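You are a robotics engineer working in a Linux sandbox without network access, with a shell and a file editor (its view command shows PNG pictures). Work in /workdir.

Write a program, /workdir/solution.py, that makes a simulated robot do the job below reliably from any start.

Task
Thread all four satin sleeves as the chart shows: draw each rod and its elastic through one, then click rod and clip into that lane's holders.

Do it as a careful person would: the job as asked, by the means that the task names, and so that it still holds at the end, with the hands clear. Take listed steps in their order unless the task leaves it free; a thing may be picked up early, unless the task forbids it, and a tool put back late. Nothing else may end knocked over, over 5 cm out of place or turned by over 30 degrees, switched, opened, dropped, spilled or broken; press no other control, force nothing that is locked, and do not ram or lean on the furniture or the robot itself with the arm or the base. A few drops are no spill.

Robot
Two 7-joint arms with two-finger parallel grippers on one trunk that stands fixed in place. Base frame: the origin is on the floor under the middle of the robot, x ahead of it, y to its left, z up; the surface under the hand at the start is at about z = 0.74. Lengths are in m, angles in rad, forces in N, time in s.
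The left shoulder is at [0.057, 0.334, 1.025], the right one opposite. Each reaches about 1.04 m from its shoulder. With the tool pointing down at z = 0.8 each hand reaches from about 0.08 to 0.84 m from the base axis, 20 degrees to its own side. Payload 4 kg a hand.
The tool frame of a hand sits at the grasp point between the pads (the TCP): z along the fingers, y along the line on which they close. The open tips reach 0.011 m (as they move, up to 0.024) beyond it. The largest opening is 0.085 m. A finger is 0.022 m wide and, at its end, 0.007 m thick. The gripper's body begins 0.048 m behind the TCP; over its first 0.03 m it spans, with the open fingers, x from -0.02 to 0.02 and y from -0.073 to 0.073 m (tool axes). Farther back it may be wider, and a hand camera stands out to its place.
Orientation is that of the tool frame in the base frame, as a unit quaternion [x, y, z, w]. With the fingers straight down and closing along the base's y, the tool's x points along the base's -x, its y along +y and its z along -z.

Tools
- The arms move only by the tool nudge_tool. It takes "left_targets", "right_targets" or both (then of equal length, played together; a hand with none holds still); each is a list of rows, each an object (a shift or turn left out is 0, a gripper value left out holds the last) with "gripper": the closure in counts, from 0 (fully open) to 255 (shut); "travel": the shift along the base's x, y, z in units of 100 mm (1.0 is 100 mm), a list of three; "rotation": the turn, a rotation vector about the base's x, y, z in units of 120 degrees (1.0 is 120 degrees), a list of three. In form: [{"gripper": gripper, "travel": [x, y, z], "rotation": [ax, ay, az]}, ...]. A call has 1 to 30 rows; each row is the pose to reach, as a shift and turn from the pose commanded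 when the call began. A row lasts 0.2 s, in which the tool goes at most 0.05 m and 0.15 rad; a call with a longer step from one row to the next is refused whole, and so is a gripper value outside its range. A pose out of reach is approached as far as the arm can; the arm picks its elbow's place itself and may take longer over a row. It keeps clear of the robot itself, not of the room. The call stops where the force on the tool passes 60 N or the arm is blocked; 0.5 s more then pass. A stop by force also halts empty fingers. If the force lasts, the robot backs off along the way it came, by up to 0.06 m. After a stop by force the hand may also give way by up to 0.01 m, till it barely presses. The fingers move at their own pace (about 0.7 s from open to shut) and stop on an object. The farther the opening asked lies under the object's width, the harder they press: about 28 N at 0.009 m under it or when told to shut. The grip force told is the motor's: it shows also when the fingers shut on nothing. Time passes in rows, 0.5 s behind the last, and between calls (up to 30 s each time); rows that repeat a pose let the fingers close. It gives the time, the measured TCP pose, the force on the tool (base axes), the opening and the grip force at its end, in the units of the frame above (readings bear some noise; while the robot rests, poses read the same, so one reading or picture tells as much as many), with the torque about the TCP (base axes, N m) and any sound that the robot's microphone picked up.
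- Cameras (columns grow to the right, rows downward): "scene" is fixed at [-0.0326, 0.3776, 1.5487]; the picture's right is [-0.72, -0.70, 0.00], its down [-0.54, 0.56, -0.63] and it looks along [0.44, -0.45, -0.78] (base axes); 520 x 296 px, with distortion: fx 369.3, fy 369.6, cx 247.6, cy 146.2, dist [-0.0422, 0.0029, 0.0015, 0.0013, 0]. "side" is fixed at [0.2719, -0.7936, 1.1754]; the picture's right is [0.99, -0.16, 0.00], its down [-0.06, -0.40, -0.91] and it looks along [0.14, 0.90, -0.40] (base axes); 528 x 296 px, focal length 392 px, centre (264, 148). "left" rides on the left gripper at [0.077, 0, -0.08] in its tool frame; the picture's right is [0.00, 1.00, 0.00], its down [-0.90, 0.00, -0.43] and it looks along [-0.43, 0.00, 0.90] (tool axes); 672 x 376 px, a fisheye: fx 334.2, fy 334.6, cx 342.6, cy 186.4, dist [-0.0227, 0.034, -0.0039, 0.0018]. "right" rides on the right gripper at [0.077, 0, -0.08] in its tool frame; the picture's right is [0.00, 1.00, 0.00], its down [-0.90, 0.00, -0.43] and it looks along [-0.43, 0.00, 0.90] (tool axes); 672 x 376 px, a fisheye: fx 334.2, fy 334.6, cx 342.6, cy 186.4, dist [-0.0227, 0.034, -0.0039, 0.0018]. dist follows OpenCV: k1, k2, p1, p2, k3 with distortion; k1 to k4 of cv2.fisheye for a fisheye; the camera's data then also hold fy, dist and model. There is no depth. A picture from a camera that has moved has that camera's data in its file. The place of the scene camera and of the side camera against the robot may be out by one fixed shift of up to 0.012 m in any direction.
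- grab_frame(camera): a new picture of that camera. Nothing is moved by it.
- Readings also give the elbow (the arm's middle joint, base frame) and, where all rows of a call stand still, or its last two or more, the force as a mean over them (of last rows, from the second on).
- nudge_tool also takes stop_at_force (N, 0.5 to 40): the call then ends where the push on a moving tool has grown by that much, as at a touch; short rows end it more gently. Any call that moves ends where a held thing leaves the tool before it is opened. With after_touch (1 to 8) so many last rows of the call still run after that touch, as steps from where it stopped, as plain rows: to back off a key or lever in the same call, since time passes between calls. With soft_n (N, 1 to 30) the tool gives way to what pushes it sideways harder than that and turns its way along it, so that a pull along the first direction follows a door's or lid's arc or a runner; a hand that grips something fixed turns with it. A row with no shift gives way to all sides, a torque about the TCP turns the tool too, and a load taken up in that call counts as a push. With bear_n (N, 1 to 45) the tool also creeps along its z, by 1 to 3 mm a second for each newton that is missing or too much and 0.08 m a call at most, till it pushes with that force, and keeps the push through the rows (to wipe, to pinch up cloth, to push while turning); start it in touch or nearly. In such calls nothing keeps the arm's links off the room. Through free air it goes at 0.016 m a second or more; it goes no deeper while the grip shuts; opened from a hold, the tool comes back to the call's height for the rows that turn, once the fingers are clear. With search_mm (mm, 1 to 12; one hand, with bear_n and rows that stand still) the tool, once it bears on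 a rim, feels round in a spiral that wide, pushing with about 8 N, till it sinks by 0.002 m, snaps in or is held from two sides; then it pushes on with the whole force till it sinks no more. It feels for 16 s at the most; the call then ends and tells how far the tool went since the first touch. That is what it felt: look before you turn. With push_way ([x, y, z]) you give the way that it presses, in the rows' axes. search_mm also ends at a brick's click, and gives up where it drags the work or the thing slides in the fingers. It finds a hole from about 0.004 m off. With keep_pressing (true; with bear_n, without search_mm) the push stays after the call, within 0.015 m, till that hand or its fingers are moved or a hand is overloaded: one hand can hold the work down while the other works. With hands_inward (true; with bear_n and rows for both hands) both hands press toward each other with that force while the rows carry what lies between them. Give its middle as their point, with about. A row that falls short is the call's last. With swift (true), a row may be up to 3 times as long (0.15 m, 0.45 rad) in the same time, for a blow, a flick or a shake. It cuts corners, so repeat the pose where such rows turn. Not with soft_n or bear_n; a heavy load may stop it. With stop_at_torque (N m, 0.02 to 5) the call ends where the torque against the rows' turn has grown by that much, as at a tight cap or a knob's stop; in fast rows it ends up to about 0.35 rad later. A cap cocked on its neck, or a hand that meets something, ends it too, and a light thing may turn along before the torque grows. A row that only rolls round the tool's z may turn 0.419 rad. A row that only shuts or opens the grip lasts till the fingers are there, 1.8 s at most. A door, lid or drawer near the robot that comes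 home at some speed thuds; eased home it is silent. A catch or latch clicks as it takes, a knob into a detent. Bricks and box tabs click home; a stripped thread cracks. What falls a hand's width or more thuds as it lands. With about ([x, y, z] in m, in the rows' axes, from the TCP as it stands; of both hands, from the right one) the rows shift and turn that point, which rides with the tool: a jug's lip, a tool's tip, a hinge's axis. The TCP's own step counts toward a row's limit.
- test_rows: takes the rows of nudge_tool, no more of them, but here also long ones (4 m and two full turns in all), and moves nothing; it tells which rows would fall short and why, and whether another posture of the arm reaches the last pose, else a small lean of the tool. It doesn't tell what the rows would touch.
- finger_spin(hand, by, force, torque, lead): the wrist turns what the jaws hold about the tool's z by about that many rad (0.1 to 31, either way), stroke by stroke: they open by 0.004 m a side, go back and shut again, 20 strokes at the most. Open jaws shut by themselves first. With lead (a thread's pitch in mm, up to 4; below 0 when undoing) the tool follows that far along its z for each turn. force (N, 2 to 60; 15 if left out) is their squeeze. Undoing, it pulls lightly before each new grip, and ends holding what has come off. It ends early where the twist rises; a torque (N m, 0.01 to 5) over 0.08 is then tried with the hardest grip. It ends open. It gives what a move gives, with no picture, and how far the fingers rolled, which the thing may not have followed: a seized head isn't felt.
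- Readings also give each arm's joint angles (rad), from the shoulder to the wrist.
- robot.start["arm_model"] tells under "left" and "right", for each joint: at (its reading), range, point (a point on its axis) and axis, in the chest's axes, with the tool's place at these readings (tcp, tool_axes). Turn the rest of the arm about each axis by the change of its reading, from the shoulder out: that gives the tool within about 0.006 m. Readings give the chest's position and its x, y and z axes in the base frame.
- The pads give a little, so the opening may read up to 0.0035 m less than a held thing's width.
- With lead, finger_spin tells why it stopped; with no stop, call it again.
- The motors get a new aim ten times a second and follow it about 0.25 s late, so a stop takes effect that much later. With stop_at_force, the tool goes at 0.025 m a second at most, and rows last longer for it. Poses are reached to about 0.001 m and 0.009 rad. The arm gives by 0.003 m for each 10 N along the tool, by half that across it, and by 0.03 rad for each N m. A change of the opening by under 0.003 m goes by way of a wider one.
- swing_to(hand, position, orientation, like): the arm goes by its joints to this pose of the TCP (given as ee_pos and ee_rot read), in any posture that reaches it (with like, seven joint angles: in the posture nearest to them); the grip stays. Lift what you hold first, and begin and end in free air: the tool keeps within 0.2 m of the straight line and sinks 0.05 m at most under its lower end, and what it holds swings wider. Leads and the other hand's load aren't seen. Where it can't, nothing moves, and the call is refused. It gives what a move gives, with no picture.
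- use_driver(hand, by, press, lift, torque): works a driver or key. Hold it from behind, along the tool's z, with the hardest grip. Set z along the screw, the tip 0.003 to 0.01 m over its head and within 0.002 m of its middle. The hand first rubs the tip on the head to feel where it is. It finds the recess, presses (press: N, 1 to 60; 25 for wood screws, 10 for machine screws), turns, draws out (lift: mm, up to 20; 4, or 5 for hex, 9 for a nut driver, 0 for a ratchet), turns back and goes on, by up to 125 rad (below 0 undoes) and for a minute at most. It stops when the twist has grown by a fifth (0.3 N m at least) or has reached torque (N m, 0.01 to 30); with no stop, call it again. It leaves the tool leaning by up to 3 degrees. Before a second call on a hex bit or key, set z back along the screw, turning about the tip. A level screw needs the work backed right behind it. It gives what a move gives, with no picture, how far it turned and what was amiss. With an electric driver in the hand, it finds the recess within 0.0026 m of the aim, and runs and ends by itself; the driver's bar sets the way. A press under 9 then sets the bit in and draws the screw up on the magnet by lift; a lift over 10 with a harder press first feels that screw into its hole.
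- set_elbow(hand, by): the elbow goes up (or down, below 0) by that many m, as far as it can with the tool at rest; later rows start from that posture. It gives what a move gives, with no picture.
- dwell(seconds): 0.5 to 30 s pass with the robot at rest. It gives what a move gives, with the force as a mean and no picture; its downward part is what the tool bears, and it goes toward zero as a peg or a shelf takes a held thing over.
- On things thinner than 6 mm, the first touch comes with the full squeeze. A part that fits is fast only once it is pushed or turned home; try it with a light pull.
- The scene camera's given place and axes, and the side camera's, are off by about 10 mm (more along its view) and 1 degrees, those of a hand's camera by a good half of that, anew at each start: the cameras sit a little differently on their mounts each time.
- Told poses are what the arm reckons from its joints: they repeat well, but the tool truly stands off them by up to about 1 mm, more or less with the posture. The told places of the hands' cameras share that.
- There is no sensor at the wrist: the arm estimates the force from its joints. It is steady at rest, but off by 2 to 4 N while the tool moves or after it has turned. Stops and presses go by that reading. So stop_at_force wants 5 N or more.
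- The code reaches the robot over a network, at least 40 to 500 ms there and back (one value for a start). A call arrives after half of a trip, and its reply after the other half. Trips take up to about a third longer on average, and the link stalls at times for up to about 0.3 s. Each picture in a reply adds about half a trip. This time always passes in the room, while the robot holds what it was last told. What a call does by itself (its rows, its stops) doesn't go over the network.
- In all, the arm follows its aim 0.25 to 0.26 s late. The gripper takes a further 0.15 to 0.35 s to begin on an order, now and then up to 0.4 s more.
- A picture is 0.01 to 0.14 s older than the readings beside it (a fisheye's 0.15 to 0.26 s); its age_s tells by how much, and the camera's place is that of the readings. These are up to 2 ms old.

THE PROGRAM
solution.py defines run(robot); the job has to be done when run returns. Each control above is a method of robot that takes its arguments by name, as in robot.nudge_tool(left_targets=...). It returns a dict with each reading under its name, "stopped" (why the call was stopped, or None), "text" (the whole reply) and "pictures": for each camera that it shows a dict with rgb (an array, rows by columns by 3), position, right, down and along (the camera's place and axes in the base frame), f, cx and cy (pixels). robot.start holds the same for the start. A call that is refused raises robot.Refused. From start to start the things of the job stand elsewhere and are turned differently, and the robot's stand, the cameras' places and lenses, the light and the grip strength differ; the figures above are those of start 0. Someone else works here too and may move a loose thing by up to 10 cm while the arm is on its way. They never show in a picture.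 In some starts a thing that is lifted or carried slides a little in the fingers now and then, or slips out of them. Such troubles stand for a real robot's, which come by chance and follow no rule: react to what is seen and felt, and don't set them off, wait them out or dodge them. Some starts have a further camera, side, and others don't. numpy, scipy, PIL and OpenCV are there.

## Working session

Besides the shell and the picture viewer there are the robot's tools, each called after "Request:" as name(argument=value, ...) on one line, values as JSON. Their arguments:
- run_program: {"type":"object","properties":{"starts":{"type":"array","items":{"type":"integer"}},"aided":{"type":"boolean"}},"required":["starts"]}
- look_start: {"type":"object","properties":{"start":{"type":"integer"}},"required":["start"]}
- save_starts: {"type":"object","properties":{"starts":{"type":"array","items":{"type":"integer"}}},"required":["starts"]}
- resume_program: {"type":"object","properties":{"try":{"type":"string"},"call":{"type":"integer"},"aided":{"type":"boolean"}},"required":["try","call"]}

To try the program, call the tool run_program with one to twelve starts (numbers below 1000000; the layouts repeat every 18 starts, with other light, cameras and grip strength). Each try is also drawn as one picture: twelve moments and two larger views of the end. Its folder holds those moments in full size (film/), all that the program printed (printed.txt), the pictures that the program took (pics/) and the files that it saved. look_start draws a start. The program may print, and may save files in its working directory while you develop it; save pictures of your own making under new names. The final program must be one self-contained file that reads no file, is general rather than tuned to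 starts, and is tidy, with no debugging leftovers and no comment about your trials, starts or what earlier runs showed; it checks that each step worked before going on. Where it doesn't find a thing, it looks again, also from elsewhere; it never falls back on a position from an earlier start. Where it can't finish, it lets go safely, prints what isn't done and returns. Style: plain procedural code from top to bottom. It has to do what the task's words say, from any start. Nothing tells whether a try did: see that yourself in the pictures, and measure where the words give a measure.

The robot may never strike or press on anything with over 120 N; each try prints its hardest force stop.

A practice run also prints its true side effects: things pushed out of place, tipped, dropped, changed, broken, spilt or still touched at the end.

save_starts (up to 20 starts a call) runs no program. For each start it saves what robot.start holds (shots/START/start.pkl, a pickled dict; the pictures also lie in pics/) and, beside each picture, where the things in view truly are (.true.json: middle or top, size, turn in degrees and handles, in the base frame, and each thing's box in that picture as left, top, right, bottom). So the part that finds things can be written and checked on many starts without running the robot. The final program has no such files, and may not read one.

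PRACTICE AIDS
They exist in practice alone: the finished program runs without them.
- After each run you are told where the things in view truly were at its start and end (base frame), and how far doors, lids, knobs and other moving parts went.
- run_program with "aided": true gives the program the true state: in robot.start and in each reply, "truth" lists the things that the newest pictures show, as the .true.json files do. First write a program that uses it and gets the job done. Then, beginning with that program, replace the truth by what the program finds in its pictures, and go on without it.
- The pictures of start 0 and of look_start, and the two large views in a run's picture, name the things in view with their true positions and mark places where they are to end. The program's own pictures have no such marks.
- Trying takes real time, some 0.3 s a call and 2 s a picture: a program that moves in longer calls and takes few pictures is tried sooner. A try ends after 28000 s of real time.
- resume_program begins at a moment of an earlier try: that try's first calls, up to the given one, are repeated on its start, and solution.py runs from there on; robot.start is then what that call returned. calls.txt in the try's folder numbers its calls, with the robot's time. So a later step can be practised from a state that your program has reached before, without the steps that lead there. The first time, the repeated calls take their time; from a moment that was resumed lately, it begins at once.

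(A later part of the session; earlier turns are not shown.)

```bash
cd /workdir; cat src/a_head.py src/d_clip.py src/h_survey.py
```

```text
"""Thread four sleeves: draw each rod and its elastic through a tube, then click rod and clip home.

The jig frame has its origin in the middle of the board's top face: u runs across the lanes (from
the red to the white one), v along them (from the rod holders to the cradles) and w up.
"""
import itertools
import re
from types import SimpleNamespace

import cv2
import numpy as np
from scipy import ndimage
from scipy.optimize import least_squares
from scipy.spatial import ConvexHull, cKDTree
from scipy.spatial.transform import Rotation

# ---------------------------------------------------------------- sizes of the things (m)

TABLE_Z = 0.74
BOARD_HALF = np.array([0.1672, 0.36])
BOARD_THICK = 0.012
BOARD_BLUENESS = -0.45       # log of blue over red
LANE_COLOURS = ("red", "yellow", "blue", "white")
LANE_U = -0.127 + 0.076 * np.arange(4)
TUBE_W, TUBE_REST_W, TUBE_MOUTH_V, TUBE_END_V = 0.0355, 0.030, 0.040, -0.0385
HOLDER_V, HOLDER_SEAT_W, HOLDER_TOP_W = -0.1755, 0.018, 0.022
TRAY_DU, TRAY_V, TRAY_FLOOR_W = 0.038, 0.0774, 0.006
CRADLE_V, CRADLE_SEAT_W = (0.084, 0.186), 0.0143
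CRADLES = np.array([(u + side, v, 0) for u in LANE_U for side in (-0.009, 0.009) for v in CRADLE_V])
TRAYS = np.array([(u + TRAY_DU + du, TRAY_V + dv, 0)
                  for u in LANE_U for du in (-0.02, 0, 0.02) for dv in (-0.012, 0.012, 0.035)])
ROD_LENGTH, ROD_RADIUS, EYE_LENGTH, EYE_HALF_WIDTH = 0.15, 0.0025, 0.014, 0.003
SEATED_TAIL_V = HOLDER_V + ROD_LENGTH / 2
CORD_LENGTH = 0.24
TIP_REACH = 0.024            # how far the shut fingertips reach beyond the TCP
HANDS = ("left", "right")



# ---------------------------------------------------------------- the clips: model and fit
# The clip frame has its origin under the middle of the mouth: a runs back toward the handles,
# b across the clip and c up from the base. The base is the one long face that shows no wires.

CLIP_CORNERS = np.array([[a, b, c] for a, c in ((0, 0), (0.024, 0), (0.0185, 0.0195), (0, 0.004))
                         for b in (-0.0205, 0.0205)])
CLIP_MIDDLE = np.array([0.0135, 0, 0.0069])
UPPER_GRIP, LOWER_GRIP, BODY_GRIP = np.array([[0.033, 0, 0.035], [0.044, 0, 0.001], [0.012, 0, 0.008]])
HANDLE_WIDTH, BODY_WIDTH = 0.0125, 0.04
CLIP_FLIP = Rotation.from_rotvec(np.pi * unit(np.array([21.25, 0, 7.75]))).as_matrix()
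CLIP_FACES = np.unique(ConvexHull(CLIP_CORNERS).equations.round(6), axis=0)
CLIP_TOUCH = np.abs(CLIP_CORNERS @ CLIP_FACES[:, :3].T + CLIP_FACES[:, 3]) < 1e-5
CLIP_EDGES = np.array([(i, j, *np.flatnonzero(CLIP_TOUCH[i] & CLIP_TOUCH[j])) for i in range(8) for j in range(i)
                       if np.count_nonzero(CLIP_TOUCH[i] & CLIP_TOUCH[j]) == 2])
PATCH_STEP, PATCH_HALF = 0.0004, 200
RANDOM = np.random.default_rng(0)


def wire_points(bends, count):
    """Evenly spaced points on both legs of a handle, from its bends in mm."""
    bends = np.array(bends) / 1000
    run = np.concatenate([[0], np.cumsum(np.linalg.norm(np.diff(bends, axis=0), axis=1))])
    leg = np.stack([np.interp((np.arange(count) + 0.5) / count * run[-1], run, column) for column in bends.T], 1)
    return np.vstack([leg, leg * [1, -1, 1]])


CLIP_WIRES = np.vstack([
    wire_points([(0.6, 8, 6), (23, 2.8, 26), (31, 6.5, 33), (36, 5.5, 37.3), (38.5, 0, 39.3)], 14),
    wire_points([(25, 3.7, 1), (30.5, 2.8, 1), (41.5, 6.5, 1), (48, 5.5, 1), (51, 0, 1)], 7)])


def make_patch(view, target):
    """An undistorted cut-out round a place, with maps of what is dark and of what is a bright wire."""
    along = unit(target - view["place"])
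    right = unit(np.cross(view["axes"][:, 1], along))
    axes = np.stack([right, np.cross(along, right), along], 1)
    steps = np.arange(-PATCH_HALF, PATCH_HALF + 1) * PATCH_STEP
    pixels = project(view, target + steps[None, :, None] * axes[:, 0] + steps[:, None, None] * axes[:, 1])
    log, free = sample(view["log"], pixels), (sample(view["open"], pixels) > 0.99).astype(np.float32)
    bright, cord = log.max(2), sample(view["cord"], pixels)
    level = np.percentile(bright[free > 0], 65) if free.any() else 0.0
    dark = np.clip((level - cv2.morphologyEx(bright, cv2.MORPH_OPEN, disc(5)) - 0.2) / 1.1, 0, 1).astype(np.float32)
    ridge = cv2.morphologyEx(log[..., 1], cv2.MORPH_TOPHAT, disc(5))
    wire = np.clip((ridge - 0.04) / (0.22 + 0.6 * dark), 0, 1) * (1 - cv2.dilate(cord, disc(2)))
    maps = {blur: np.dstack([cv2.GaussianBlur(dark, (0, 0), blur),
                             cv2.GaussianBlur(cv2.dilate(wire, disc(blur - 1)), (0, 0), blur), free])
            for blur in (1, 2, 4, 6)}
    return {"place": view["place"], "axes": axes, "maps": maps,
            "focal": np.linalg.norm(target - view["place"]) / PATCH_STEP}


def patch_pixels(patch, turns, middles, points):
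    """Where points of the clip fall in a patch, for many poses of the clip."""
    local = (points - CLIP_MIDDLE).astype(np.float32) @ (turns.transpose(0, 2, 1) @ patch["axes"]).astype(np.float32)
    local += ((middles - patch["place"]) @ patch["axes"]).astype(np.float32)[:, None]
    return local[..., :2] * (np.float32(patch["focal"]) / local[..., 2:]) + PATCH_HALF


def clip_scores(patches, turns, middles, blur):
    """For many poses, how well the body's outline and the wires match, each from about 0 to 1."""
    sums = np.zeros((4, len(turns)))
    for patch in patches:
        eye = np.einsum("nij,ni->nj", turns, patch["place"] - middles) + CLIP_MIDDLE
        above = eye @ CLIP_FACES[:, :3].T + CLIP_FACES[:, 3]
        corners = patch_pixels(patch, turns, middles, CLIP_CORNERS)
        first, run = corners[:, CLIP_EDGES[:, 0]], corners[:, CLIP_EDGES[:, 1]] - corners[:, CLIP_EDGES[:, 0]]
        length = np.hypot(run[..., 0], run[..., 1]) + 1e-6
        normals = run[..., ::-1] * np.float32([1, -1])
        outward = np.sign(((first - corners.mean(1, keepdims=True)) * normals).sum(2))
        normals *= (outward * (1 + blur) / length)[..., None]
        points = first[:, :, None] + run[:, :, None] * np.float32([[0.14], [0.38], [0.62], [0.86]])
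        inner, outer = (sample(patch["maps"][blur], points + side * normals[:, :, None]) for side in (-1, 1))
        on_outline = above[:, CLIP_EDGES[:, 2]] * above[:, CLIP_EDGES[:, 3]] < 0
        weights = (length * on_outline)[..., None] * inner[..., 2] * outer[..., 2]
        sums[0] += (weights * np.tanh((inner[..., 0] - outer[..., 0]) / 0.35)).sum((1, 2))
        sums[1] += weights.sum((1, 2))

        clear = (CLIP_WIRES @ CLIP_FACES[:, :3].T + CLIP_FACES[:, 3]).astype(np.float32)
        slope = above.astype(np.float32)[:, None] - clear + 1e-9
        crossing = -clear / slope
        hidden = np.where(slope < 0, crossing, 0).max(2) < np.where(slope > 0, crossing, 1).min(2)
        wires = sample(patch["maps"][blur], patch_pixels(patch, turns, middles, CLIP_WIRES))
        weights = ~hidden * wires[..., 2]
        sums[2] += (weights * (wires[..., 1] - 0.3)).sum(1)
        sums[3] += wires[..., 2].sum(1)
    return sums[0] / (sums[1] + 200), sums[2] / (sums[3] + 10) / 0.55


def rest_heights(turns):
    """How high the middle of a clip lies over what it rests on."""
    return -(turns[:, 2] @ (np.vstack([CLIP_CORNERS, CLIP_WIRES]) - CLIP_MIDDLE).T).min(1)


def refine_clip(patches, turns, middles, stages, doubt):
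    """Improve poses by random steps that get finer, keeping fewer and fewer of the best.

    Doubt tells how unlikely poses are, whatever the pictures show.
    """
    def match(blur):
        return sum(clip_scores(patches, turns, middles, blur)) - doubt(turns, middles)

    for keep, flip, tries, blur, spread in stages:
        best = np.argsort(-match(blur))[:keep]
        turns, middles = turns[best], middles[best]
        if flip:
            turns, middles = np.vstack([turns, turns @ CLIP_FLIP]), np.vstack([middles, middles])
        for _ in range(4):
            noise = RANDOM.normal(size=(len(turns), tries, 6)) * RANDOM.uniform(0.2, 1, (len(turns), tries, 1)) * spread
            noise[:, 0] = 0
            noise = noise.reshape(-1, 6)
            turns = Rotation.from_rotvec(noise[:, :3] * 60).as_matrix() @ np.repeat(turns, tries, 0)
            middles = np.repeat(middles, tries, 0) + noise[:, 3:]
            scores = match(blur).reshape(-1, tries)
            best = scores.argmax(1) + tries * np.arange(len(scores))
            turns, middles = turns[best], middles[best]
    best = match(1).argmax()
    outline_match, wire_match = clip_scores(patches, turns, middles, 1)
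    return SimpleNamespace(axes=turns[best], middle=middles[best], origin=middles[best] - turns[best] @ CLIP_MIDDLE,
                           outline=outline_match[best], wires=wire_match[best], doubt=doubt(turns, middles)[best])


FINE_STAGES = ((10, True, 40, 2, 0.0012), (4, False, 100, 1, 0.0006), (2, False, 150, 1, 0.0003))


def clip_turns(pitches, count):
    """Random orientations of a clip that lies with its mouth raised by about one of these angles (degrees)."""
    angles = np.stack([RANDOM.uniform(0, 360, count), RANDOM.choice(pitches, count), np.zeros(count)], 1)
    return Rotation.from_euler("ZYX", angles + RANDOM.normal(size=(count, 3)) * 5, degrees=True).as_matrix()


def fit_clip(views, sights, floor):
    """The pose of the clip whose body lies on these lines of sight, given as (camera's place, point)."""
    def afloat(turns, middles):
        return 12 * np.clip(np.abs(middles[:, 2] - rest_heights(turns) - floor) - 0.003, 0, 0.025)

    turns = np.vstack([clip_turns([0, 108, -139], 1500), Rotation.random(3500, random_state=RANDOM).as_matrix()])
    places, points = np.array(sights)[RANDOM.integers(len(sights), size=len(turns))].transpose(1, 0, 2)
    heights = floor + rest_heights(turns) + RANDOM.exponential(0.002, len(turns))
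    middles = places + (points - places) * ((heights - places[:, 2]) / (points - places)[:, 2])[:, None]
    patches = [make_patch(view, middles.mean(0)) for view in views]
    stages = ((250, False, 10, 6, 0.004), (40, True, 25, 4, 0.0025)) + FINE_STAGES
    return refine_clip(patches, turns, middles, stages, afloat)


def refit_clip(view, origin, axes):
    """The pose of a clip that is about where it is expected. What one view leaves open stays as expected."""
    def astray(turns, middles):
        shifts = middles + turns @ (UPPER_GRIP - CLIP_MIDDLE) - origin - axes @ UPPER_GRIP
        return 0.35 * np.linalg.norm(turns - axes, axis=(1, 2)) + 30 * np.linalg.norm(shifts, axis=1)

    middle = origin + axes @ CLIP_MIDDLE
    noise = RANDOM.normal(size=(600, 6)) * RANDOM.uniform(0, 1, (600, 1)) * 0.004
    turns = Rotation.from_rotvec(noise[:, :3] * 60).as_matrix() @ axes
    stages = ((20, False, 30, 4, 0.002), (8, False, 60, 2, 0.0012)) + FINE_STAGES[1:]
    return refine_clip([make_patch(view, middle)], turns, middle + noise[:, 3:], stages, astray)


def clip_is_there(view, clip):
    """Whether the view shows the clip where it was, as far as it isn't hidden."""
    if sample(view["open"], project(view, clip.origin + CLIP_CORNERS @ clip.axes.T)).mean() < 0.6:
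        return True
    check = refit_clip(view, clip.origin, clip.axes)
    moved = is_clip(check) and np.linalg.norm((check.middle - clip.middle)[:2]) > 0.006
    return check.outline + check.wires > 0.4 and not moved


def is_standing(clip):
    """Whether the clip stands on the ends of its handles, mouth up."""
    return clip.axes[2, 0] < -0.8


def is_clip(clip):
    return clip is not None and clip.outline > 0.15 and (clip.outline + clip.wires > 0.75 or clip.outline > 0.55)


# ---------------------------------------------------------------- knowing where the jig stands

LOOK_OUTS = ({"left": (0.33, 0.22, 1.08), "right": (0.33, -0.2, 1.08)},
             {"left": (0.42, 0.10, 1.12), "right": (0.42, -0.34, 1.12)},
             {"left": (0.32, 0.36, 1.12), "right": (0.32, -0.08, 1.12)})
CALIBRATION_POSES = ({"left": ((-0.03, 0.30, 0.22), 180), "right": ((-0.02, -0.2, 0.18), -180)},
                     {"left": ((0.0, 0.22, 0.2), 30), "right": ((0.0, -0.22, 0.18), -30)},
                     {"left": ((0.0, 0.16, 0.27), 90), "right": ((0.0, -0.2, 0.25), -90)},
                     {"left": ((0.0, 0.13, 0.11), 90), "right": ((0.0, -0.18, 0.11), -90)})
PARKING = {"left": (0.0, 0.28, 0.18), "right": (0.0, -0.29, 0.15)}


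def locate_jig(cell):
    """Find the jig from high above, wherever it stands. Returns the views that showed it."""
    for places in LOOK_OUTS:
        for hand in HANDS:
            move(cell, {hand: shifted(cell.pose[hand], [0, 0, max(0, 0.97 - cell.pose[hand][2])])})
        move(cell, {hand: np.array([*places[hand], near_angle(0, cell.pose[hand][3]), 0, 0]) for hand in HANDS}, hold=2)
        for hand in HANDS:
            take_posture(cell, hand)
        move(cell, dict(cell.pose))
        views = [look(cell, hand) for hand in HANDS]
        jig = find_jig(views)
        if jig is not None:
            jig, errors, share = fit_jig(views, jig, cell.errors, (12, 6, 3), True)
            if share > 0.5 and abs(jig[2] - TABLE_Z - BOARD_THICK) < 0.003:
                cell.jig = jig
                return views, errors
    raise Mishap("the jig isn't to be seen")


def calibrate(cell):
    """Find the jig, and from several views of it how the hand cameras sit and what tint they have."""
    for _ in range(3):
        views, cell.errors = locate_jig(cell)
        for poses in CALIBRATION_POSES:
            goals = {hand: over(cell, hand, place, np.radians(yaw)) for hand, (place, yaw) in poses.items()}
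            go(cell, goals, hold=2)
            for hand in HANDS:
                raise_elbow(cell, hand)
            views += [look(cell, hand) for hand in HANDS]
        jig, errors, share = fit_jig(views, cell.jig, {hand: np.zeros(6) for hand in HANDS}, (6, 3, 2), True)
        if share > 0.7:
            cell.jig, cell.errors = jig, errors
            cell.tint = {view["hand"]: camera_tint(view, jig) for view in views}
            return
    raise Mishap("the views of the jig don't agree")


def refresh_jig(cell, views):
    """Bring the jig's pose up to date, if the views show enough of it where it is expected. Tells whether they do."""
    jig, _, share = fit_jig(views, cell.jig, cell.errors, (6, 3, 2), False)
    if share > 0.45:
        cell.jig = jig
    return share > 0.45


def check_jig(cell, views):
    """The jig is loose and may have been shifted: views with much of it in them have to show it in place."""
    if not refresh_jig(cell, views):
        cell.jig_lost = True
        raise Mishap("the jig has moved")


def park(cell, hand):
    travel(cell, hand, over(cell, hand, PARKING[hand]), 0.085)
```

```bash
cd /workdir; cat src/e_rod.py; cat dev/t_p.py; cat runs/049_start321/printed.txt; ls runs/049_start321 | head; grep -n "" runs/049_start317/printed.txt runs/049_start319/printed.txt runs/049_start320/printed.txt
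```

```text
# ---------------------------------------------------------------- plan views and the rods
# A rod is known by its two ends, the tail (with the eye and the elastic) and the nose.

PLAN_STEP, PLAN_HALF, PLAN_Z = 0.001, 400, TABLE_Z + BOARD_THICK + 0.004


def metal_map(bright, blue, usual_bright, usual_blue, painted):
    """How much a plan looks like thin metal: greyer than the board or its stripes, or unlike the grey table."""
    warm = np.clip(-usual_blue / 0.15 - 0.7, 0, 1)
    metal = warm * (blue - usual_blue - 0.05) / 0.3 + (1 - warm) * (np.abs(bright - usual_bright) - 0.02) / 0.11
    dull = (median_map(bright, 41, 2, 70) + 0.36 - bright) / 0.12
    grey = np.minimum(np.minimum(blue + 0.42, 0.15 - blue) / 0.15, dull)
    grey = cv2.morphologyEx(grey.astype(np.float32), cv2.MORPH_OPEN, np.ones((3, 3), np.uint8))
    return np.clip(metal, 0, 1) * (1 - painted) + np.clip(grey, 0, 1) * painted


def median_map(values, size, least, steps):
    """The median round each cell of a map, reckoned in so many steps to the unit from the least value on."""
    return cv2.medianBlur(np.clip((values - least) * steps, 0, 255).astype(np.uint8), size) / steps + least


def make_plan(view):
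    """The view laid flat on the board's plane, with maps of thin metal, elastic and dark bodies."""
    if "plan" not in view:
        along = view["axes"][:, 2]
        middle = view["place"] + along * (PLAN_Z - view["place"][2]) / min(along[2], -0.5)
        steps = np.arange(-PLAN_HALF, PLAN_HALF + 1) * PLAN_STEP
        points = np.stack(np.meshgrid(middle[0] + steps, middle[1] + steps, [PLAN_Z]), -1)[:, :, 0]
        pixels = np.vstack([project(view, rows).astype(np.float32) for rows in np.array_split(points, 16)])
        sharp = sum(np.linalg.norm(np.gradient(pixels, axis=axis), axis=2) for axis in (0, 1))
        free = (sample(view["free"], pixels) > 0.99) & (sharp > 0.9)
        log, blue, cord, painted = (sample(view[name], pixels) for name in ("log", "blue", "cord", "painted"))
        bright = log.mean(2)
        usual_bright, usual_blue = median_map(bright, 19, 2, 70), median_map(blue, 19, -0.55, 100)
        metal = metal_map(bright, blue, usual_bright, usual_blue, painted) * (1 - cv2.dilate(cord, disc(1))) * free
        level = np.percentile(log.max(2)[free], 60)
        shade = level - cv2.morphologyEx(log.max(2), cv2.MORPH_OPEN, disc(2))
        dark = (shade > 0.6) & (blue < 0.3) & (blue > np.where(shade > 0.9, -0.5, -0.3))
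        dark = cv2.morphologyEx(dark.astype(np.uint8), cv2.MORPH_OPEN, disc(4)) * (sample(view["open"], pixels) > 0.99)
        off_board = np.any(np.abs(to_jig(view["jig"], points)[..., :2]) > BOARD_HALF - 0.005, axis=2)
        view["plan"] = SimpleNamespace(
            place=view["place"], middle=middle, points=points.astype(np.float32), dark=(dark > 0) & free,
            cord=(cord > 0.5) & free,
            near_cord=cv2.dilate(cv2.GaussianBlur(cord, (0, 0), 1) * free, disc(7)).astype(np.float32),
            ground=np.dstack([usual_bright, usual_blue, off_board]).astype(np.float32),
            maps=np.dstack([cv2.GaussianBlur(metal, (0, 0), 1),
                            cv2.GaussianBlur(cv2.dilate(cord, disc(1)), (0, 0), 1.5), free]).astype(np.float32))
    return view["plan"]


def plan_pixels(plan, points):
    scale = (plan.place[2] - PLAN_Z) / (plan.place[2] - points[..., 2:])
    return (plan.place[:2] + (points[..., :2] - plan.place[:2]) * scale - plan.middle[:2]) / PLAN_STEP + PLAN_HALF


def rod_scores(plans, tails, ways):
    """For many rods, given by tail and direction, how well the shaft and how well the ends match."""
    across = unit(np.cross(ways, [0, 0, 1]))[:, None]
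    sums = np.zeros((6, len(tails)))

    def read(image, plan, reaches, aside=0.0):
        return sample(image, plan_pixels(plan, tails[:, None] + ways[:, None] * reaches[:, None] + aside * across))

    shaft = np.linspace(0.012, ROD_LENGTH - 0.004, 16)
    for plan in plans:
        on, left, right = (read(plan.maps, plan, shaft, aside) for aside in (0, -0.007, 0.007))
        one, other = (read(plan.ground, plan, shaft, aside) for aside in (-0.008, 0.008))
        edge = np.clip(np.abs(one - other)[..., :2].sum(2) / 0.3 - 0.3, 0, 1) * np.maximum(one, other)[..., 2]
        wide = 0.2 * (left[..., 0] + right[..., 0]) + 0.4 * np.minimum(left, right)[..., 0]
        seen = on[..., 2] * left[..., 2] * right[..., 2]
        sums[0] += (seen * (on[..., 0] + 0.1 * on[..., 1] - wide - 0.6 * edge)).sum(1)
        sums[1] += seen.sum(1)
        tail = read(plan.maps, plan, np.array([-0.02, -0.012, -0.005, -0.002, 0.005, 0.01, 0.016]))
        ring = sum(read(plan.maps, plan, np.array([0.005]), aside)[:, 0, 0] for aside in (-0.003, 0.003))
        seen = tail[..., 2].min(1)
        sums[2] += seen * (tail[..., 1] @ [0, 0, 0.3, 0.5, -0.2, -0.2, -0.1] + 0.4 * ring
                           + tail[..., 0] @ [-0.3, -0.3, 0, 0, -0.6, 0.2, 0.3])
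        sums[3] += seen
        nose = read(plan.maps, plan, ROD_LENGTH + np.array([-0.006, -0.002, 0.002, 0.006, 0.014, 0.022]))
        seen = nose[..., 2].min(1)
        sums[4] += seen * (nose[..., 0] @ [0.5, 0.5, -0.3, -0.3, -0.2, -0.2])
        sums[5] += seen
    return sums[0] / (sums[1] + 4), 0.6 * sums[2] / (sums[3] + 0.3) + 0.4 * sums[4] / (sums[5] + 0.3)


def rod_match(plans, tails, ways):
    shaft, ends = rod_scores(plans, tails, ways)
    tied = np.mean([sample(plan.near_cord, plan_pixels(plan, tails)) for plan in plans], 0)
    return shaft + 0.4 * ends - 0.5 * np.abs(ways[:, 2]) - 0.15 * np.clip(1 - 2 * tied, 0, 1)


def refine_rod(plans, tails, ways):
    """The best rod near these guesses."""
    stages = ((6, 0.004), (4, 0.003), (2, 0.002), (8, 0.002), (4, 0.002), (2, 0.001), (2, 0.0005))
    for stage, (keep, spread) in enumerate(stages):
        if stage == 3:
            best = rod_match(plans, tails, ways).argmax()
            slid = tails[best] + np.arange(-0.06, 0.06, 0.002)[:, None] * ways[best]
            tails = np.vstack([slid, slid + ways[best] * ROD_LENGTH])
            ways = np.repeat([ways[best], -ways[best]], len(slid), 0)
        best = np.argsort(-rod_match(plans, tails, ways))[:keep]
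        noise = RANDOM.normal(size=(2, keep, 120, 3)) * RANDOM.uniform(0.1, 1, (keep, 120, 1)) * spread
        noise[:, :, 0] = 0
        middles = (tails + ways * ROD_LENGTH / 2)[best, None] + noise[0]
        ways = unit(ways[best, None] + noise[1] * 10).reshape(-1, 3)
        tails = middles.reshape(-1, 3) - ways * ROD_LENGTH / 2
    best = rod_match(plans, tails, ways).argmax()
    shaft, ends = rod_scores(plans, tails[best, None], ways[best, None])
    return SimpleNamespace(tail=tails[best], way=ways[best], nose=tails[best] + ways[best] * ROD_LENGTH,
                           shaft=shaft[0], ends=ends[0])


def gap_to_rod(points, rod):
    """The level distance of points from a rod."""
    reach = np.clip((points - rod.tail) @ rod.way, 0, ROD_LENGTH)
    return np.linalg.norm((points - rod.tail - reach[..., None] * rod.way)[..., :2], axis=-1)


def find_rods(views):
    """All rods in the views, best match first. Each starts where an elastic does."""
    plans, guesses = [make_plan(view) for view in views], []
    angles = np.radians(np.arange(0, 360, 2.0))
    fan = np.stack([np.cos(angles), np.sin(angles), 0 * angles], 1)
    for plan in plans:
        on_cord = plan.cord & (cv2.dilate(plan.maps[..., 0], disc(9)) > 0.5)
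        by_cord = (plan.maps[..., 0] > 0.7) & (cv2.dilate(plan.near_cord, disc(9)) > 0.5)
        starts = plan.points[::2, ::2][(on_cord | by_cord)[::2, ::2]]
        starts = starts[RANDOM.permutation(len(starts))[:1500]]
        tails, ways = np.repeat(starts, len(fan), 0), np.tile(fan, (len(starts), 1))
        metal = plan.maps[..., 0].copy()
        quick = sum(sample(metal, plan_pixels(plan, tails + reach * ways)) for reach in np.linspace(0.02, 0.14, 7))
        best = np.argsort(-quick)[:8000]
        tails, ways = tails[best], ways[best]
        scores = rod_match([plan], tails, ways)
        while len(scores) and scores.max() > 0.35:
            best = scores.argmax()
            guesses.append((scores[best], plan, tails[best], ways[best]))
            offsets = tails + ways * ROD_LENGTH / 2 - tails[best] - ways[best] * ROD_LENGTH / 2
            scores[(np.linalg.norm(offsets, axis=1) < 0.03) & (ways @ ways[best] > 0.97)] = 0
    rods = []
    for _, plan, tail, way in sorted(guesses, key=lambda guess: -guess[0])[:24]:
        heights = TABLE_Z + np.arange(0.0025, 0.04, 0.003)
        tails = plan.place + (tail - plan.place) * ((plan.place[2] - heights) / (plan.place[2] - PLAN_Z))[:, None]
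        rods.append(refine_rod(plans, tails, np.tile(way, (len(tails), 1))))
    found = []
    for rod in sorted(rods, key=lambda rod: -rod.shaft - rod.ends):
        shaft = np.linspace(rod.tail, rod.nose, 10)
        apart = all(np.mean(gap_to_rod(shaft, other) < 0.004) < 0.35 for other in found)
        if apart and rod.shaft > 0.3 and rod.ends > 0.25:
            found.append(rod)
    return found


def cord_on_rod(views, rod):
    """Whether an elastic lies across the rod's shaft."""
    shaft = rod.tail + np.arange(0.02, ROD_LENGTH - 0.004, 0.002)[:, None] * rod.way
    maps = np.array([sample(view["plan"].maps, plan_pixels(view["plan"], shaft)) for view in views])
    return np.max((maps[..., 1] * maps[..., 2]).sum(0) / (maps[..., 2].sum(0) + 0.2)) > 0.55


def seen_metal(views, points):
    """How much the points look like metal, in the mean of those views that show them, and whether any view does."""
    maps = np.array([sample(make_plan(view).maps, plan_pixels(make_plan(view), points)) for view in views])
    return (maps[..., 0] * maps[..., 2]).sum(0) / np.maximum(maps[..., 2].sum(0), 1), np.minimum(maps[..., 2].sum(0), 1)


def find_nose(views, jig, lane):
    """The rod that lies in the tube with its nose out at the far end, or None."""
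    lengths, sides = np.array(list(itertools.product(np.arange(0.017, 0.08, 0.0005), np.linspace(-0.06, 0.06, 7)))).T
    ways = unit(np.stack([sides, -np.ones_like(sides), 0 * sides], 1)) @ turn_z(jig[3]).T
    noses = to_base(jig, (LANE_U[lane], TUBE_END_V, TUBE_REST_W)) + ways * lengths[:, None]
    shafts = noses[:, None] - ways[:, None] * (np.linspace(0.05, 0.8, 8) * lengths[:, None])[..., None]
    tips = noses[:, None] + ways[:, None] * np.array([-0.004, -0.0015, 0.0015, 0.004])[:, None]
    metal, seen = seen_metal(views, shafts)
    scores = metal.sum(1) / np.maximum(seen.sum(1), 1) + seen_metal(views, tips)[0] @ [0.5, 0.5, -0.5, -0.5]
    best = (scores - 0.7 * np.abs(sides)).argmax()
    if scores[best] < 0.85:
        return None
    return SimpleNamespace(nose=noses[best], way=ways[best], tail=noses[best] - ways[best] * ROD_LENGTH)


def drawn_rod_scores(views, jig, lane, tails, ways):
    """For many rods in the jig frame, how much of their length shows as metal beyond the tube and off the holders."""
    points = tails[:, None] + ways[:, None] * np.linspace(0.004, ROD_LENGTH, 50)[:, None]
    beyond = (points[..., 1] < TUBE_END_V - 0.003) & (np.abs(points[..., 1] - HOLDER_V) > 0.018)
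    evidence, seen = 0, 0.5
    for view in views:
        plan = make_plan(view)
        maps = sample(plan.maps, plan_pixels(plan, to_base(jig, points)))
        evidence, seen = evidence + maps[..., 2] * (maps[..., 0] - maps[..., 1] - 0.3), seen + maps[..., 2]
    leaving = tails + ways * ((TUBE_END_V - tails[:, 1:2]) / ways[:, 1:2])
    in_tube = tails[:, 1] > TUBE_END_V
    off_tube = in_tube * np.linalg.norm(leaving - [LANE_U[lane], TUBE_END_V, TUBE_REST_W + 0.001], axis=1)
    sunk = np.maximum(ROD_RADIUS - points[..., 2].min(1), 0)
    return (beyond * evidence / seen).mean(1) - 30 * (np.maximum(off_tube - 0.004, 0) + sunk)


def find_drawn_rod(views, jig, lane):
    """The rod that is more than half out of the lane's tube, drooping from it or lying beyond it, or None."""
    ways = unit(RANDOM.normal((0, -1, -0.05), (0.2, 0, 0.12), (8000, 3)))
    tails = RANDOM.uniform((-0.04, -0.16, ROD_RADIUS), (0.04, TUBE_END_V, TUBE_REST_W), ways.shape)
    tails[::3] = [0, TUBE_END_V, TUBE_REST_W] - ways[::3] * RANDOM.uniform(0, ROD_LENGTH - 0.02, (len(ways[::3]), 1))
    tails[:, 0] += LANE_U[lane]
    for keep, spread in ((40, 0.005), (20, 0.003), (10, 0.002), (5, 0.001), (5, 0.0005)):
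        best = np.argsort(-drawn_rod_scores(views, jig, lane, tails, ways))[:keep]
        noise = RANDOM.normal(size=(keep, 100, 7)) * RANDOM.uniform(0, spread, (keep, 100, 1))
        tails = (tails[best, None] + noise[..., :3] + 5 * noise[..., 6:] * ways[best, None]).reshape(-1, 3)
        ways = unit(ways[best, None] + 8 * noise[..., 3:6]).reshape(-1, 3)
    scores = drawn_rod_scores(views, jig, lane, tails, ways)
    best = scores.argmax()
    if scores[best] < 0.1 or tails[best, 1] > TUBE_END_V + ROD_LENGTH / 2:
        return None
    tail, way = to_base(jig, tails[best]), turn_z(jig[3]) @ ways[best]
    return SimpleNamespace(tail=tail, way=way, nose=tail + way * ROD_LENGTH)


def find_elastic(view, jig, clip):
    """A place near the clip at which its elastic lies in the open, and the elastic's direction there."""
    plan = make_plan(view)
    gaps = np.linalg.norm((plan.points - clip.origin)[..., :2], axis=2)
    pieces, count = ndimage.label((plan.maps[..., 1] > 0.5) & (gaps < 0.09))
    if not count:
        raise Mishap("the clip's elastic isn't to be seen")
    own = pieces == pieces.flat[np.where(pieces > 0, gaps, np.inf).argmin()]
    points, (u, v, _) = plan.points[own], to_jig(jig, plan.points[own]).T
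    obstacles = np.vstack([to_base(jig, CRADLES), clip.origin + np.vstack([CLIP_CORNERS, CLIP_WIRES]) @ clip.axes.T])
    room = np.min([cKDTree(obstacles[:, :2]).query(points[:, :2])[0], 0.15 - u, v - TUBE_MOUTH_V], 0)
    place = points[np.argmax(np.minimum(room, 0.03) - 0.1 * gaps[own] + RANDOM.normal(size=len(room)) * 0.002)]
    near = points[np.linalg.norm(points - place, axis=1) < 0.012]
    return near.mean(0), np.linalg.svd(near - near.mean(0), full_matrices=False)[2][0]


def dark_points(view, jig):
    """The places in the plan that show a dark body, but for the chart's foot."""
    plan = make_plan(view)
    points = plan.points[plan.dark]
    u, v, _ = to_jig(jig, points).T
    return points[(u < BOARD_HALF[0] - 0.004) | (v > 0.3)]


def floor_under(jig, place):
    """The height of the board or of the table under a place."""
    return jig[2] if np.all(np.abs(to_jig(jig, place)[:2]) < BOARD_HALF + 0.012) else TABLE_Z


def find_clip(views, jig, near, within, others):
    """The clip whose dark body is nearest to a place, or None. Bodies at the other places come last."""
    spots = [dark_points(view, jig) for view in views]
    spots = [view["place"] + (points - view["place"]) * (view["place"][2] - near[2]) / (view["place"][2] - PLAN_Z)
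             for view, points in zip(views, spots)]
    points = np.vstack(spots)
    costs = np.linalg.norm(points - near, axis=1)
    if len(others):
        costs += 0.08 * (cKDTree(others[:, :2]).query(points[:, :2])[0] < 0.012)
    for _ in range(3):
        if not len(points) or costs.min() > within:
            break
        sights = []
        for view, seen in zip(views, spots):
            spot = points[costs.argmin()]
            if len(seen) and np.linalg.norm(seen - spot, axis=1).min() < 0.025:
                for _ in range(5):
                    spot = seen[np.linalg.norm(seen - spot, axis=1) < 0.03].mean(0)
                sights.append((view["place"], spot))
        clip = fit_clip(views, sights, floor_under(jig, sights[0][1]))
        if is_clip(clip) or clip.outline > 0.33:
            return clip
        costs[np.linalg.norm(points - points[costs.argmin()], axis=1) < 0.04] = np.inf
    return None
exec(open('/workdir/dev/lib.py').read())
r=sys.argv[1]; ims=[]
for i in sys.argv[2:]:
    f=glob.glob(f'{r}/pics/{int(i):03d}_[lr]*.png')[0]; ims.append(label(cv2.imread(f)[:,:,::-1].copy(),i))
save('/workdir/v/m.png',tile(ims,2))
white lane: the clip has come out of its tray again
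white lane: the clip has come out of its tray again
white lane: the fingers didn't close on the clip
white lane: the clip has come out of its tray again
white lane: the fingers didn't close on the clip
white lane: stopped in row 1 (left hand): the held thing left the tool; the commanded pose is now the measured one
white lane: the clip has come out of its tray again
blue lane: the rod has to be laid down and taken nearer to its tail
yellow lane: the fingers met something beside the rod
yellow lane: the rod has to be laid down and taken nearer to its tail
calls.txt
film
film.png
pics
printed.txt
solution.py
runs/049_start317/printed.txt:1:blue lane: the rod's nose isn't to be seen
runs/049_start319/printed.txt:1:blue lane: the rod's nose isn't to be seen
runs/049_start319/printed.txt:2:red lane: the rod doesn't lie in its holder
runs/049_start320/printed.txt:1:red lane: the rod's nose isn't to be seen
```

```bash
cd /workdir; head -30 runs/049_start317/calls.txt; ls runs/049_start317/pics | head -20; ls runs/049_start317/pics | wc -l; cat src/b_camera.py src/g_motion.py | head -420
```

```text
1 1.3 s nudge_tool
2 2.0 s nudge_tool
3 4.4 s nudge_tool
4 9.8 s swing_to
5 10.6 s nudge_tool
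6 10.6 s grab_frame
7 10.8 s grab_frame
8 16.5 s nudge_tool
9 17.9 s nudge_tool
10 17.9 s grab_frame
11 18.1 s grab_frame
12 22.7 s nudge_tool
13 23.4 s nudge_tool
14 23.5 s grab_frame
15 23.6 s grab_frame
16 26.2 s nudge_tool
17 26.2 s grab_frame
18 26.4 s grab_frame
19 28.4 s nudge_tool
20 28.4 s grab_frame
21 28.6 s grab_frame
22 31.6 s nudge_tool
23 32.9 s nudge_tool
24 33.0 s grab_frame
25 34.6 s nudge_tool
26 34.7 s grab_frame
27 38.1 s nudge_tool
28 38.2 s grab_frame
29 39.4 s nudge_tool
30 39.5 s grab_frame
000_left.json
000_left.png
000_right.json
000_right.png
000_scene.json
000_scene.png
000_side.json
000_side.png
007_left.json
007_left.png
008_right.json
008_right.png
012_left.json
012_left.png
013_right.json
013_right.png
017_left.json
017_left.png
018_right.json
018_right.png
270

# ---------------------------------------------------------------- hand cameras

def unit(vector):
    return vector / np.maximum(np.linalg.norm(vector, axis=-1, keepdims=True), 1e-12)


def make_view(picture, hand, reading):
    """A hand camera's picture with its lens, its told place and the hand's readings."""
    left, _, right = np.linalg.svd(np.array([picture["right"], picture["down"], picture["along"]], float).T)
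    view = {"rgb": picture["rgb"], "hand": hand, "told_place": np.array(picture["position"], float),
            "told_axes": left @ right, "focal": np.array([picture["f"], picture["fy"]]),
            "centre": np.array([picture["cx"], picture["cy"]]), "dist": np.array(picture["dist"], float),
            "tcp": np.array(reading[hand + "_ee_pos"], float),
            "tool": Rotation.from_quat(reading[hand + "_ee_rot"]).as_matrix(),
            "width": reading[hand + "_width"]}
    view["log"] = np.log(cv2.GaussianBlur(view["rgb"].astype(np.float32), (0, 0), 0.7) + 8)
    return view


def mount(view, error):
    """Correct the view's place by the camera's mounting error (shift and turn in its own axes)."""
    view["place"] = view["told_place"] + view["told_axes"] @ error[:3]
    view["axes"] = view["told_axes"] @ Rotation.from_rotvec(error[3:]).as_matrix()
    return view


def lens_stretch(view, angle):
    k, square = view["dist"], angle * angle
    return 1 + square * (k[0] + square * (k[1] + square * (k[2] + square * k[3])))


def project(view, points):
    local = (points - view["place"]) @ view["axes"]
    radius = np.maximum(np.hypot(local[..., 0], local[..., 1]), 1e-9)
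    angle = np.minimum(np.arctan2(radius, local[..., 2]), 1.6)
    return local[..., :2] * (angle * lens_stretch(view, angle) / radius)[..., None] * view["focal"] + view["centre"]


def rays(view, pixels):
    flat = (pixels - view["centre"]) / view["focal"]
    angle = radius = np.maximum(np.hypot(flat[..., 0], flat[..., 1]), 1e-9)
    for _ in range(6):
        angle = radius / lens_stretch(view, angle)
    local = np.concatenate([flat * (np.sin(angle) / radius)[..., None], np.cos(angle)[..., None]], -1)
    return local @ view["axes"].T


def sample(image, pixels):
    """Bilinear values of an image at an array of (column, row) places."""
    flat = np.asarray(pixels, np.float32).reshape(-1, 2)
    count = len(flat)
    flat = np.concatenate([flat, np.zeros((1024 - count % 1024, 2), np.float32)]).reshape(-1, 1024, 2)
    values = cv2.remap(image, flat, None, cv2.INTER_LINEAR)
    return values.reshape((-1,) + image.shape[2:])[:count].reshape(np.shape(pixels)[:-1] + image.shape[2:])


def disc(radius):
    return cv2.getStructuringElement(cv2.MORPH_ELLIPSE, (2 * radius + 1, 2 * radius + 1))


def box(x0, x1, y0, y1, z0, z1):
    return np.array(list(itertools.product((x0, x1), (y0, y1), (z0, z1))), float)


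def finger_parts(width):
    """Convex hulls round pads, finger backs and links, in the tool frame."""
    half = width / 2
    tip = 0.011 + 0.013 * np.sqrt(max(0.0, 1 - (width / 0.086) ** 2))
    parts = []
    for side in (-1, 1):
        pad = box(-0.012, 0.012, half - 0.001, half + 0.009, tip - 0.038, tip + 0.001)
        back = np.vstack([box(-0.009, 0.009, half, half + 0.012, tip - 0.012, tip - 0.010),
                          box(-0.009, 0.009, half, half + 0.018, tip - 0.045, tip - 0.035)])
        links = np.vstack([box(-0.020, 0.020, half + 0.001, half + 0.033, tip - 0.050, tip - 0.038),
                           box(-0.020, 0.020, 0.008, 0.073, -0.095, -0.075)])
        parts += [part * [1, side, 1] for part in (pad, back, links)]
    return parts


def outline(view, corners):
    """The picture polygon of a convex body."""
    first, second = np.triu_indices(len(corners), 1)
    points = np.vstack([corners[first] + (corners[second] - corners[first]) * t for t in np.linspace(0, 1, 5)])
    return cv2.convexHull(np.round(np.clip(project(view, points), -4000, 4000)).astype(np.int32))


def free_mask(view, margin=2):
    """1 where the picture shows the room, 0 on the fingers, the border and the lens's dark corners."""
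    height, width = view["rgb"].shape[:2]
    columns, rows = np.meshgrid(np.arange(width), np.arange(height))
    radius = np.hypot((columns - view["centre"][0]) / view["focal"][0], (rows - view["centre"][1]) / view["focal"][1])
    mask = (radius < 1.04).astype(np.uint8)
    for part in finger_parts(view["width"]):
        cv2.fillConvexPoly(mask, outline(view, part @ view["tool"].T + view["tcp"]), 0)
    kernel = np.ones((2 * margin + 1, 2 * margin + 1), np.uint8)
    return cv2.erode(mask, kernel, borderValue=0).astype(np.float32)



# ---------------------------------------------------------------- moving the hands
# A pose is (x, y, z, yaw, lean_x, lean_y): the tool points down, is turned by yaw about the
# vertical and is then leant by a level rotation vector. Yaw is kept unwrapped, like the wrist joint.

DOWN = Rotation.from_quat([0, 1, 0, 0])
SHOULDER = {"left": np.array([0.057, 0.334, 1.025]), "right": np.array([0.057, -0.334, 1.025])}
WRIST_BEHIND_TCP, WRIST_RANGE, YAW_RANGE = 0.3095, (0.275, 0.705), 2.6
WORK_YAW = {"left": np.pi / 2, "right": -np.pi / 2}
HAND_CORNERS = np.vstack([box(-0.02, 0.02, -0.073, 0.073, -0.1, -0.048),
                          box(0.062, 0.097, -0.018, 0.018, -0.11, -0.072)])
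WALL_V = 0.73                # the side wall stands a little farther than this
SAFE_W = 0.11                # with the TCP this high, the fingers pass over all that is on the board


class Mishap(Exception):
    """A step didn't work; it may be tried again."""


def orientation(pose):
    return Rotation.from_rotvec([pose[4], pose[5], 0]) * Rotation.from_rotvec([0, 0, pose[3]]) * DOWN


def bearing(hand, place):
    """The direction from the hand's shoulder to a place."""
    return np.arctan2(place[1] - SHOULDER[hand][1], place[0] - SHOULDER[hand][0])


def near_angle(angle, reference):
    return angle + 2 * np.pi * np.round((reference - angle) / (2 * np.pi))


def middle_yaw(hand, place):
    """The yaw at which the wrist joint is in the middle of its range."""
    return bearing(hand, place) + (np.pi if hand == "left" else -np.pi)


def pose_of(place, axes, yaw_near):
    """The pose of a tool with these axes (as columns), with its yaw unwrapped near yaw_near."""
    swing = np.cross([0, 0, -1], axes[:, 2])
    lean = unit(swing) * np.arctan2(np.linalg.norm(swing), -axes[2, 2])
    upright = Rotation.from_rotvec(-lean).apply(axes[:, 1])
    return np.array([*place, near_angle(np.arctan2(-upright[0], upright[1]), yaw_near), lean[0], lean[1]])


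def measured_pose(reading, hand):
    place = np.array(reading[hand + "_ee_pos"], float)
    wrist_joint = reading[hand + "_joint angles"][6]
    yaw_near = middle_yaw(hand, place) + (-wrist_joint if hand == "left" else wrist_joint)
    return pose_of(place, Rotation.from_quat(reading[hand + "_ee_rot"]).as_matrix(), yaw_near)


def wrist_offset(hand, pose):
    return pose[:3] - WRIST_BEHIND_TCP * orientation(pose).apply([0, 0, 1]) - SHOULDER[hand]


def overreach(hand, pose):
    """How far the wrist would lie beyond the arm's easy reach; below 0 where it is too near."""
    distance = np.linalg.norm(wrist_offset(hand, pose))
    return distance - np.clip(distance, *WRIST_RANGE)


def chart_gap(jig, pose):
    """How far the gripper and its camera keep off the chart that leans behind the last lane."""
    u, v, w = to_jig(jig, orientation(pose).apply(HAND_CORNERS) + pose[:3]).T
    return np.min(np.where(v < 0.3, 0.168 + 0.32 * (w + BOARD_THICK), 0.26) - u)


def upright(cell, hand, place, yaw, depth=0.0):
    """A pose with the tool pointing down at a place that lies depth beyond the TCP.

    The tool leans only as far as the arm's reach and the chart make it.
    """
    pose = np.array([*place, yaw, 0.0, 0.0])
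    angle = bearing(hand, place)
    way = np.sign(overreach(hand, pose))
    while np.hypot(*pose[4:]) < 0.6:
        pose[:3] = place - orientation(pose).apply([0, 0, depth])
        if chart_gap(cell.jig, pose) < 0.006:
            pose[5] -= 0.02
        elif way * overreach(hand, pose) > 0:
            pose[4:] += way * 0.02 * np.array([np.sin(angle), -np.cos(angle)])
        else:
            break
    return pose


def slanting(cell, hand, place, heading, pitch, camera_ahead, depth):
    """A pose whose fingers slant by pitch toward a heading, at a place that lies depth beyond the TCP."""
    yaw = near_angle(heading + np.pi * camera_ahead, middle_yaw(hand, place))
    if not pitch:
        return upright(cell, hand, place, yaw, depth)
    pose = np.array([*place, yaw, pitch * np.sin(heading), -pitch * np.cos(heading)])
    return shifted(pose, -orientation(pose).apply([0, 0, depth]))


def is_easy(cell, hand, pose, slack=0.005):
    """Whether the arm reaches the pose and keeps off the chart and the walls."""
    u, v, w = to_jig(cell.jig, SHOULDER[hand] + wrist_offset(hand, pose))
    return (-slack < overreach(hand, pose) < 0.005 and abs(pose[3] - middle_yaw(hand, pose)) < YAW_RANGE
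            and chart_gap(cell.jig, pose) > 0.004 and u < min(0.1 + 0.32 * w, 0.19) and v < WALL_V - 0.1)


def over(cell, hand, place, yaw=None):
    """The upright pose at a place in the jig frame; by default the camera faces away from the tubes."""
    yaw = WORK_YAW[hand] if yaw is None else yaw
    return upright(cell, hand, to_base(cell.jig, place), cell.jig[3] + yaw)


def fitting_yaw(hand, place, yaw):
    """The yaw, or its opposite where the wrist joint can't turn that far."""
    middle = middle_yaw(hand, place)
    return near_angle(yaw if abs(near_angle(yaw, middle) - middle) < YAW_RANGE else yaw + np.pi, middle)


def grip_on(pose, place, axes, thing="rod"):
    """What is held, and where its frame lies in the tool frame."""
    tool = orientation(pose).as_matrix()
    return SimpleNamespace(thing=thing, lost=False, place=(place - pose[:3]) @ tool, axes=tool.T @ axes)


def holds_on(cell, hand):
    """Whether the fingers still have what they gripped."""
    least = 0.0025 if cell.grip[hand].thing == "rod" else 0.008
    return not cell.grip[hand].lost and cell.reading[hand + "_width"] > least


def held_frame(cell, hand):
    """The place and axes of what the hand holds."""
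    tool = orientation(cell.pose[hand]).as_matrix()
    return cell.pose[hand][:3] + tool @ cell.grip[hand].place, tool @ cell.grip[hand].axes


def carrying(grip, hand, place, axes):
    """The pose that brings the frame of a thing, held with this grip, to this place and these axes."""
    tool = axes @ grip.axes.T
    return pose_of(place - tool @ grip.place, tool, middle_yaw(hand, place))


def shifted(pose, shift):
    return np.concatenate([pose[:3] + shift, pose[3:]])


def closure(opening):
    return int(np.clip(round(255 * (1 - opening / 0.085)), 0, 255))


def act(cell, control, **arguments):
    """Use one of the robot's controls. Notes its readings, a lost grip and whether a holder was heard to take hold."""
    try:
        cell.reading = reply = control(**arguments)
    except cell.robot.Refused as refusal:
        raise Mishap(f"refused: {refusal}") from None
    for sound in re.findall("snap|click|pop", " ".join(re.findall("heard:.*", reply["text"]))):
        cell.clicked = sound != "pop"
    for hand, grip in cell.grip.items():
        if grip is not None and f"({hand} hand): the held thing left" in reply["text"]:
            grip.lost = True
    return reply


def play(cell, paths, openings=None, **options):
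    """Play lists of poses of equal length, one for each moving hand. Returns why it stopped, or None."""
    count = len(next(iter(paths.values())))
    for first in range(0, count, 20):
        arguments = {}
        for hand, path in paths.items():
            origin = cell.pose[hand]
            turns = [(orientation(pose) * orientation(origin).inv()).as_rotvec() for pose in path[first:first + 20]]
            rows = [{"travel": ((pose - origin)[:3] * 10).tolist(), "rotation": (turn / np.radians(120)).tolist()}
                    for pose, turn in zip(path[first:], turns)]
            if openings and hand in openings:
                rows[0]["gripper"] = closure(openings[hand])
            arguments[hand + "_targets"] = rows
        reply = act(cell, cell.robot.nudge_tool, **arguments, **options)
        stop = reply["stopped"] or ("out of reach" if "out of reach" in reply["text"] else None)
        for hand, path in paths.items():
            cell.pose[hand] = measured_pose(reply, hand) if stop else path[first:first + 20][-1].copy()
        if stop:
            return stop
    return None


def move(cell, goals, openings=None, step=0.04, hold=0, **options):
    """Move hands along straight lines to their goal poses, then hold for some rows."""
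    changes = {hand: goal - cell.pose[hand] for hand, goal in goals.items()}
    lean = max(np.hypot(*pose[4:]) for hand, goal in goals.items() for pose in (goal, cell.pose[hand]))
    rows = [(np.linalg.norm(change[:3]) / step, np.linalg.norm(change[3:]) * (1 + lean / 4) / 0.145)
            for change in changes.values()]
    count = max(1, int(np.ceil(np.max(rows))))
    shares = np.minimum(np.arange(1, count + hold + 1) / count, 1)
    paths = {hand: [cell.pose[hand] + share * change for share in shares] for hand, change in changes.items()}
    return play(cell, paths, openings, **options)


def elbow_offset(cell, hand):
    """How far the elbow stands off the upright plane through shoulder and wrist."""
    across = unit(np.cross([0, 0, 1], wrist_offset(hand, cell.pose[hand])))
    return (np.array(cell.reading[hand + "_elbow"]) - SHOULDER[hand]) @ across


def elbow_room(cell, hand):
    """How far the elbow may still go toward the side wall."""
    return WALL_V - 0.1 - to_jig(cell.jig, cell.reading[hand + "_elbow"])[1] if cell.jig is not None else 1.0


def raise_elbow(cell, hand):
    """Keep the elbow up, where it is clear of the walls."""
    offset = elbow_offset(cell, hand)
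    if abs(offset) > 0.13 or (elbow_room(cell, hand) < 0.13 and offset > 0.04):
        act(cell, cell.robot.set_elbow, hand=hand, by=0.2)


def take_posture(cell, hand):
    """Bring the arm into its elbow-up posture with the hand facing ahead; it has to be in free air."""
    place, sign = cell.pose[hand][:3], 1 if hand == "left" else -1
    angle = bearing(hand, place)
    like = [-sign * angle, 0.2, 0.0, 1.6, 0.0, 1.35, np.pi + sign * angle]
    if np.abs(np.array(cell.reading[hand + "_joint angles"]) - like).max() > 1.2:
        act(cell, cell.robot.swing_to, hand=hand, position=place.tolist(), orientation=DOWN.as_quat().tolist(),
            like=like)
        cell.pose[hand] = measured_pose(cell.reading, hand)
    raise_elbow(cell, hand)


def set_fingers(cell, hand, opening):
    """Open or shut the fingers where the hand stands, and return the opening that they reach."""
    move(cell, {hand: cell.pose[hand]}, {hand: opening}, hold=2)
    return cell.reading[hand + "_width"]


def follow(cell, paths):
    """Play paths that have to be gone to their end."""
    stop = play(cell, paths)
    if stop:
        raise Mishap(stop)


def go(cell, goals, openings=None, **options):
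    """A move that has to end at its goals."""
    stop = move(cell, goals, openings, **options)
    if stop:
        raise Mishap(stop)


def let_go(cell, hand, opening):
    """Open the fingers and draw them back along their own length."""
    cell.grip[hand] = None
    set_fingers(cell, hand, opening)
    go(cell, {hand: shifted(cell.pose[hand], -orientation(cell.pose[hand]).apply([0, 0, 0.025]))}, step=0.0125)


def rise(cell, hand):
    """Lift the hand straight up to the safe height. Where the arm can't do that, the tool is righted on the way."""
    short = cell.jig[2] + SAFE_W - cell.pose[hand][2]
    goal = shifted(cell.pose[hand], [0, 0, short])
    stop = move(cell, {hand: goal}, step=0.025) if short > 0.015 else None
    if stop == "out of reach":
        stop = move(cell, {hand: upright(cell, hand, goal[:3], goal[3])}, step=0.025)
    if stop:
        raise Mishap(stop)


def swivel(cell, hand, goal, opening=None, step=0.04):
    """Go to a pose in stages, raising the elbow between them: it swings out as the tool leans."""
    share, openings = 0, None if opening is None else {hand: opening}
    while share < 1:
        change = goal - cell.pose[hand]
        share = min(1, np.clip(elbow_room(cell, hand), 0.04, 0.22) / (np.hypot(*change[4:]) + 1e-9))
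        go(cell, {hand: cell.pose[hand] + share * change}, openings, step=step, hold=1)
        raise_elbow(cell, hand)
        if elbow_room(cell, hand) < 0 and goal[4] < min(-0.3, cell.pose[hand][4]):
            raise Mishap("the elbow has no room")


def travel(cell, hand, goal, opening=None, step=0.04):
    """Go through free air to a pose at about the safe height or above, and come to rest there."""
    rise(cell, hand)
    swivel(cell, hand, goal, opening, step)


def look(cell, hand):
    """A view from the hand, which has to be at rest."""
    reply = cell.robot.grab_frame(camera=hand)
    view = mount(make_view(reply["pictures"][hand], hand, cell.reading), cell.errors[hand])
    view["free"] = free_mask(view)
    return view if cell.jig is None else mark_colours(view, cell.jig, cell.tint[hand])


def look_from(cell, hand, poses, opening=None, step=0.04):
    views = []
    for pose in poses:
        travel(cell, hand, pose, opening, step)
        views.append(look(cell, hand))
    return views
```

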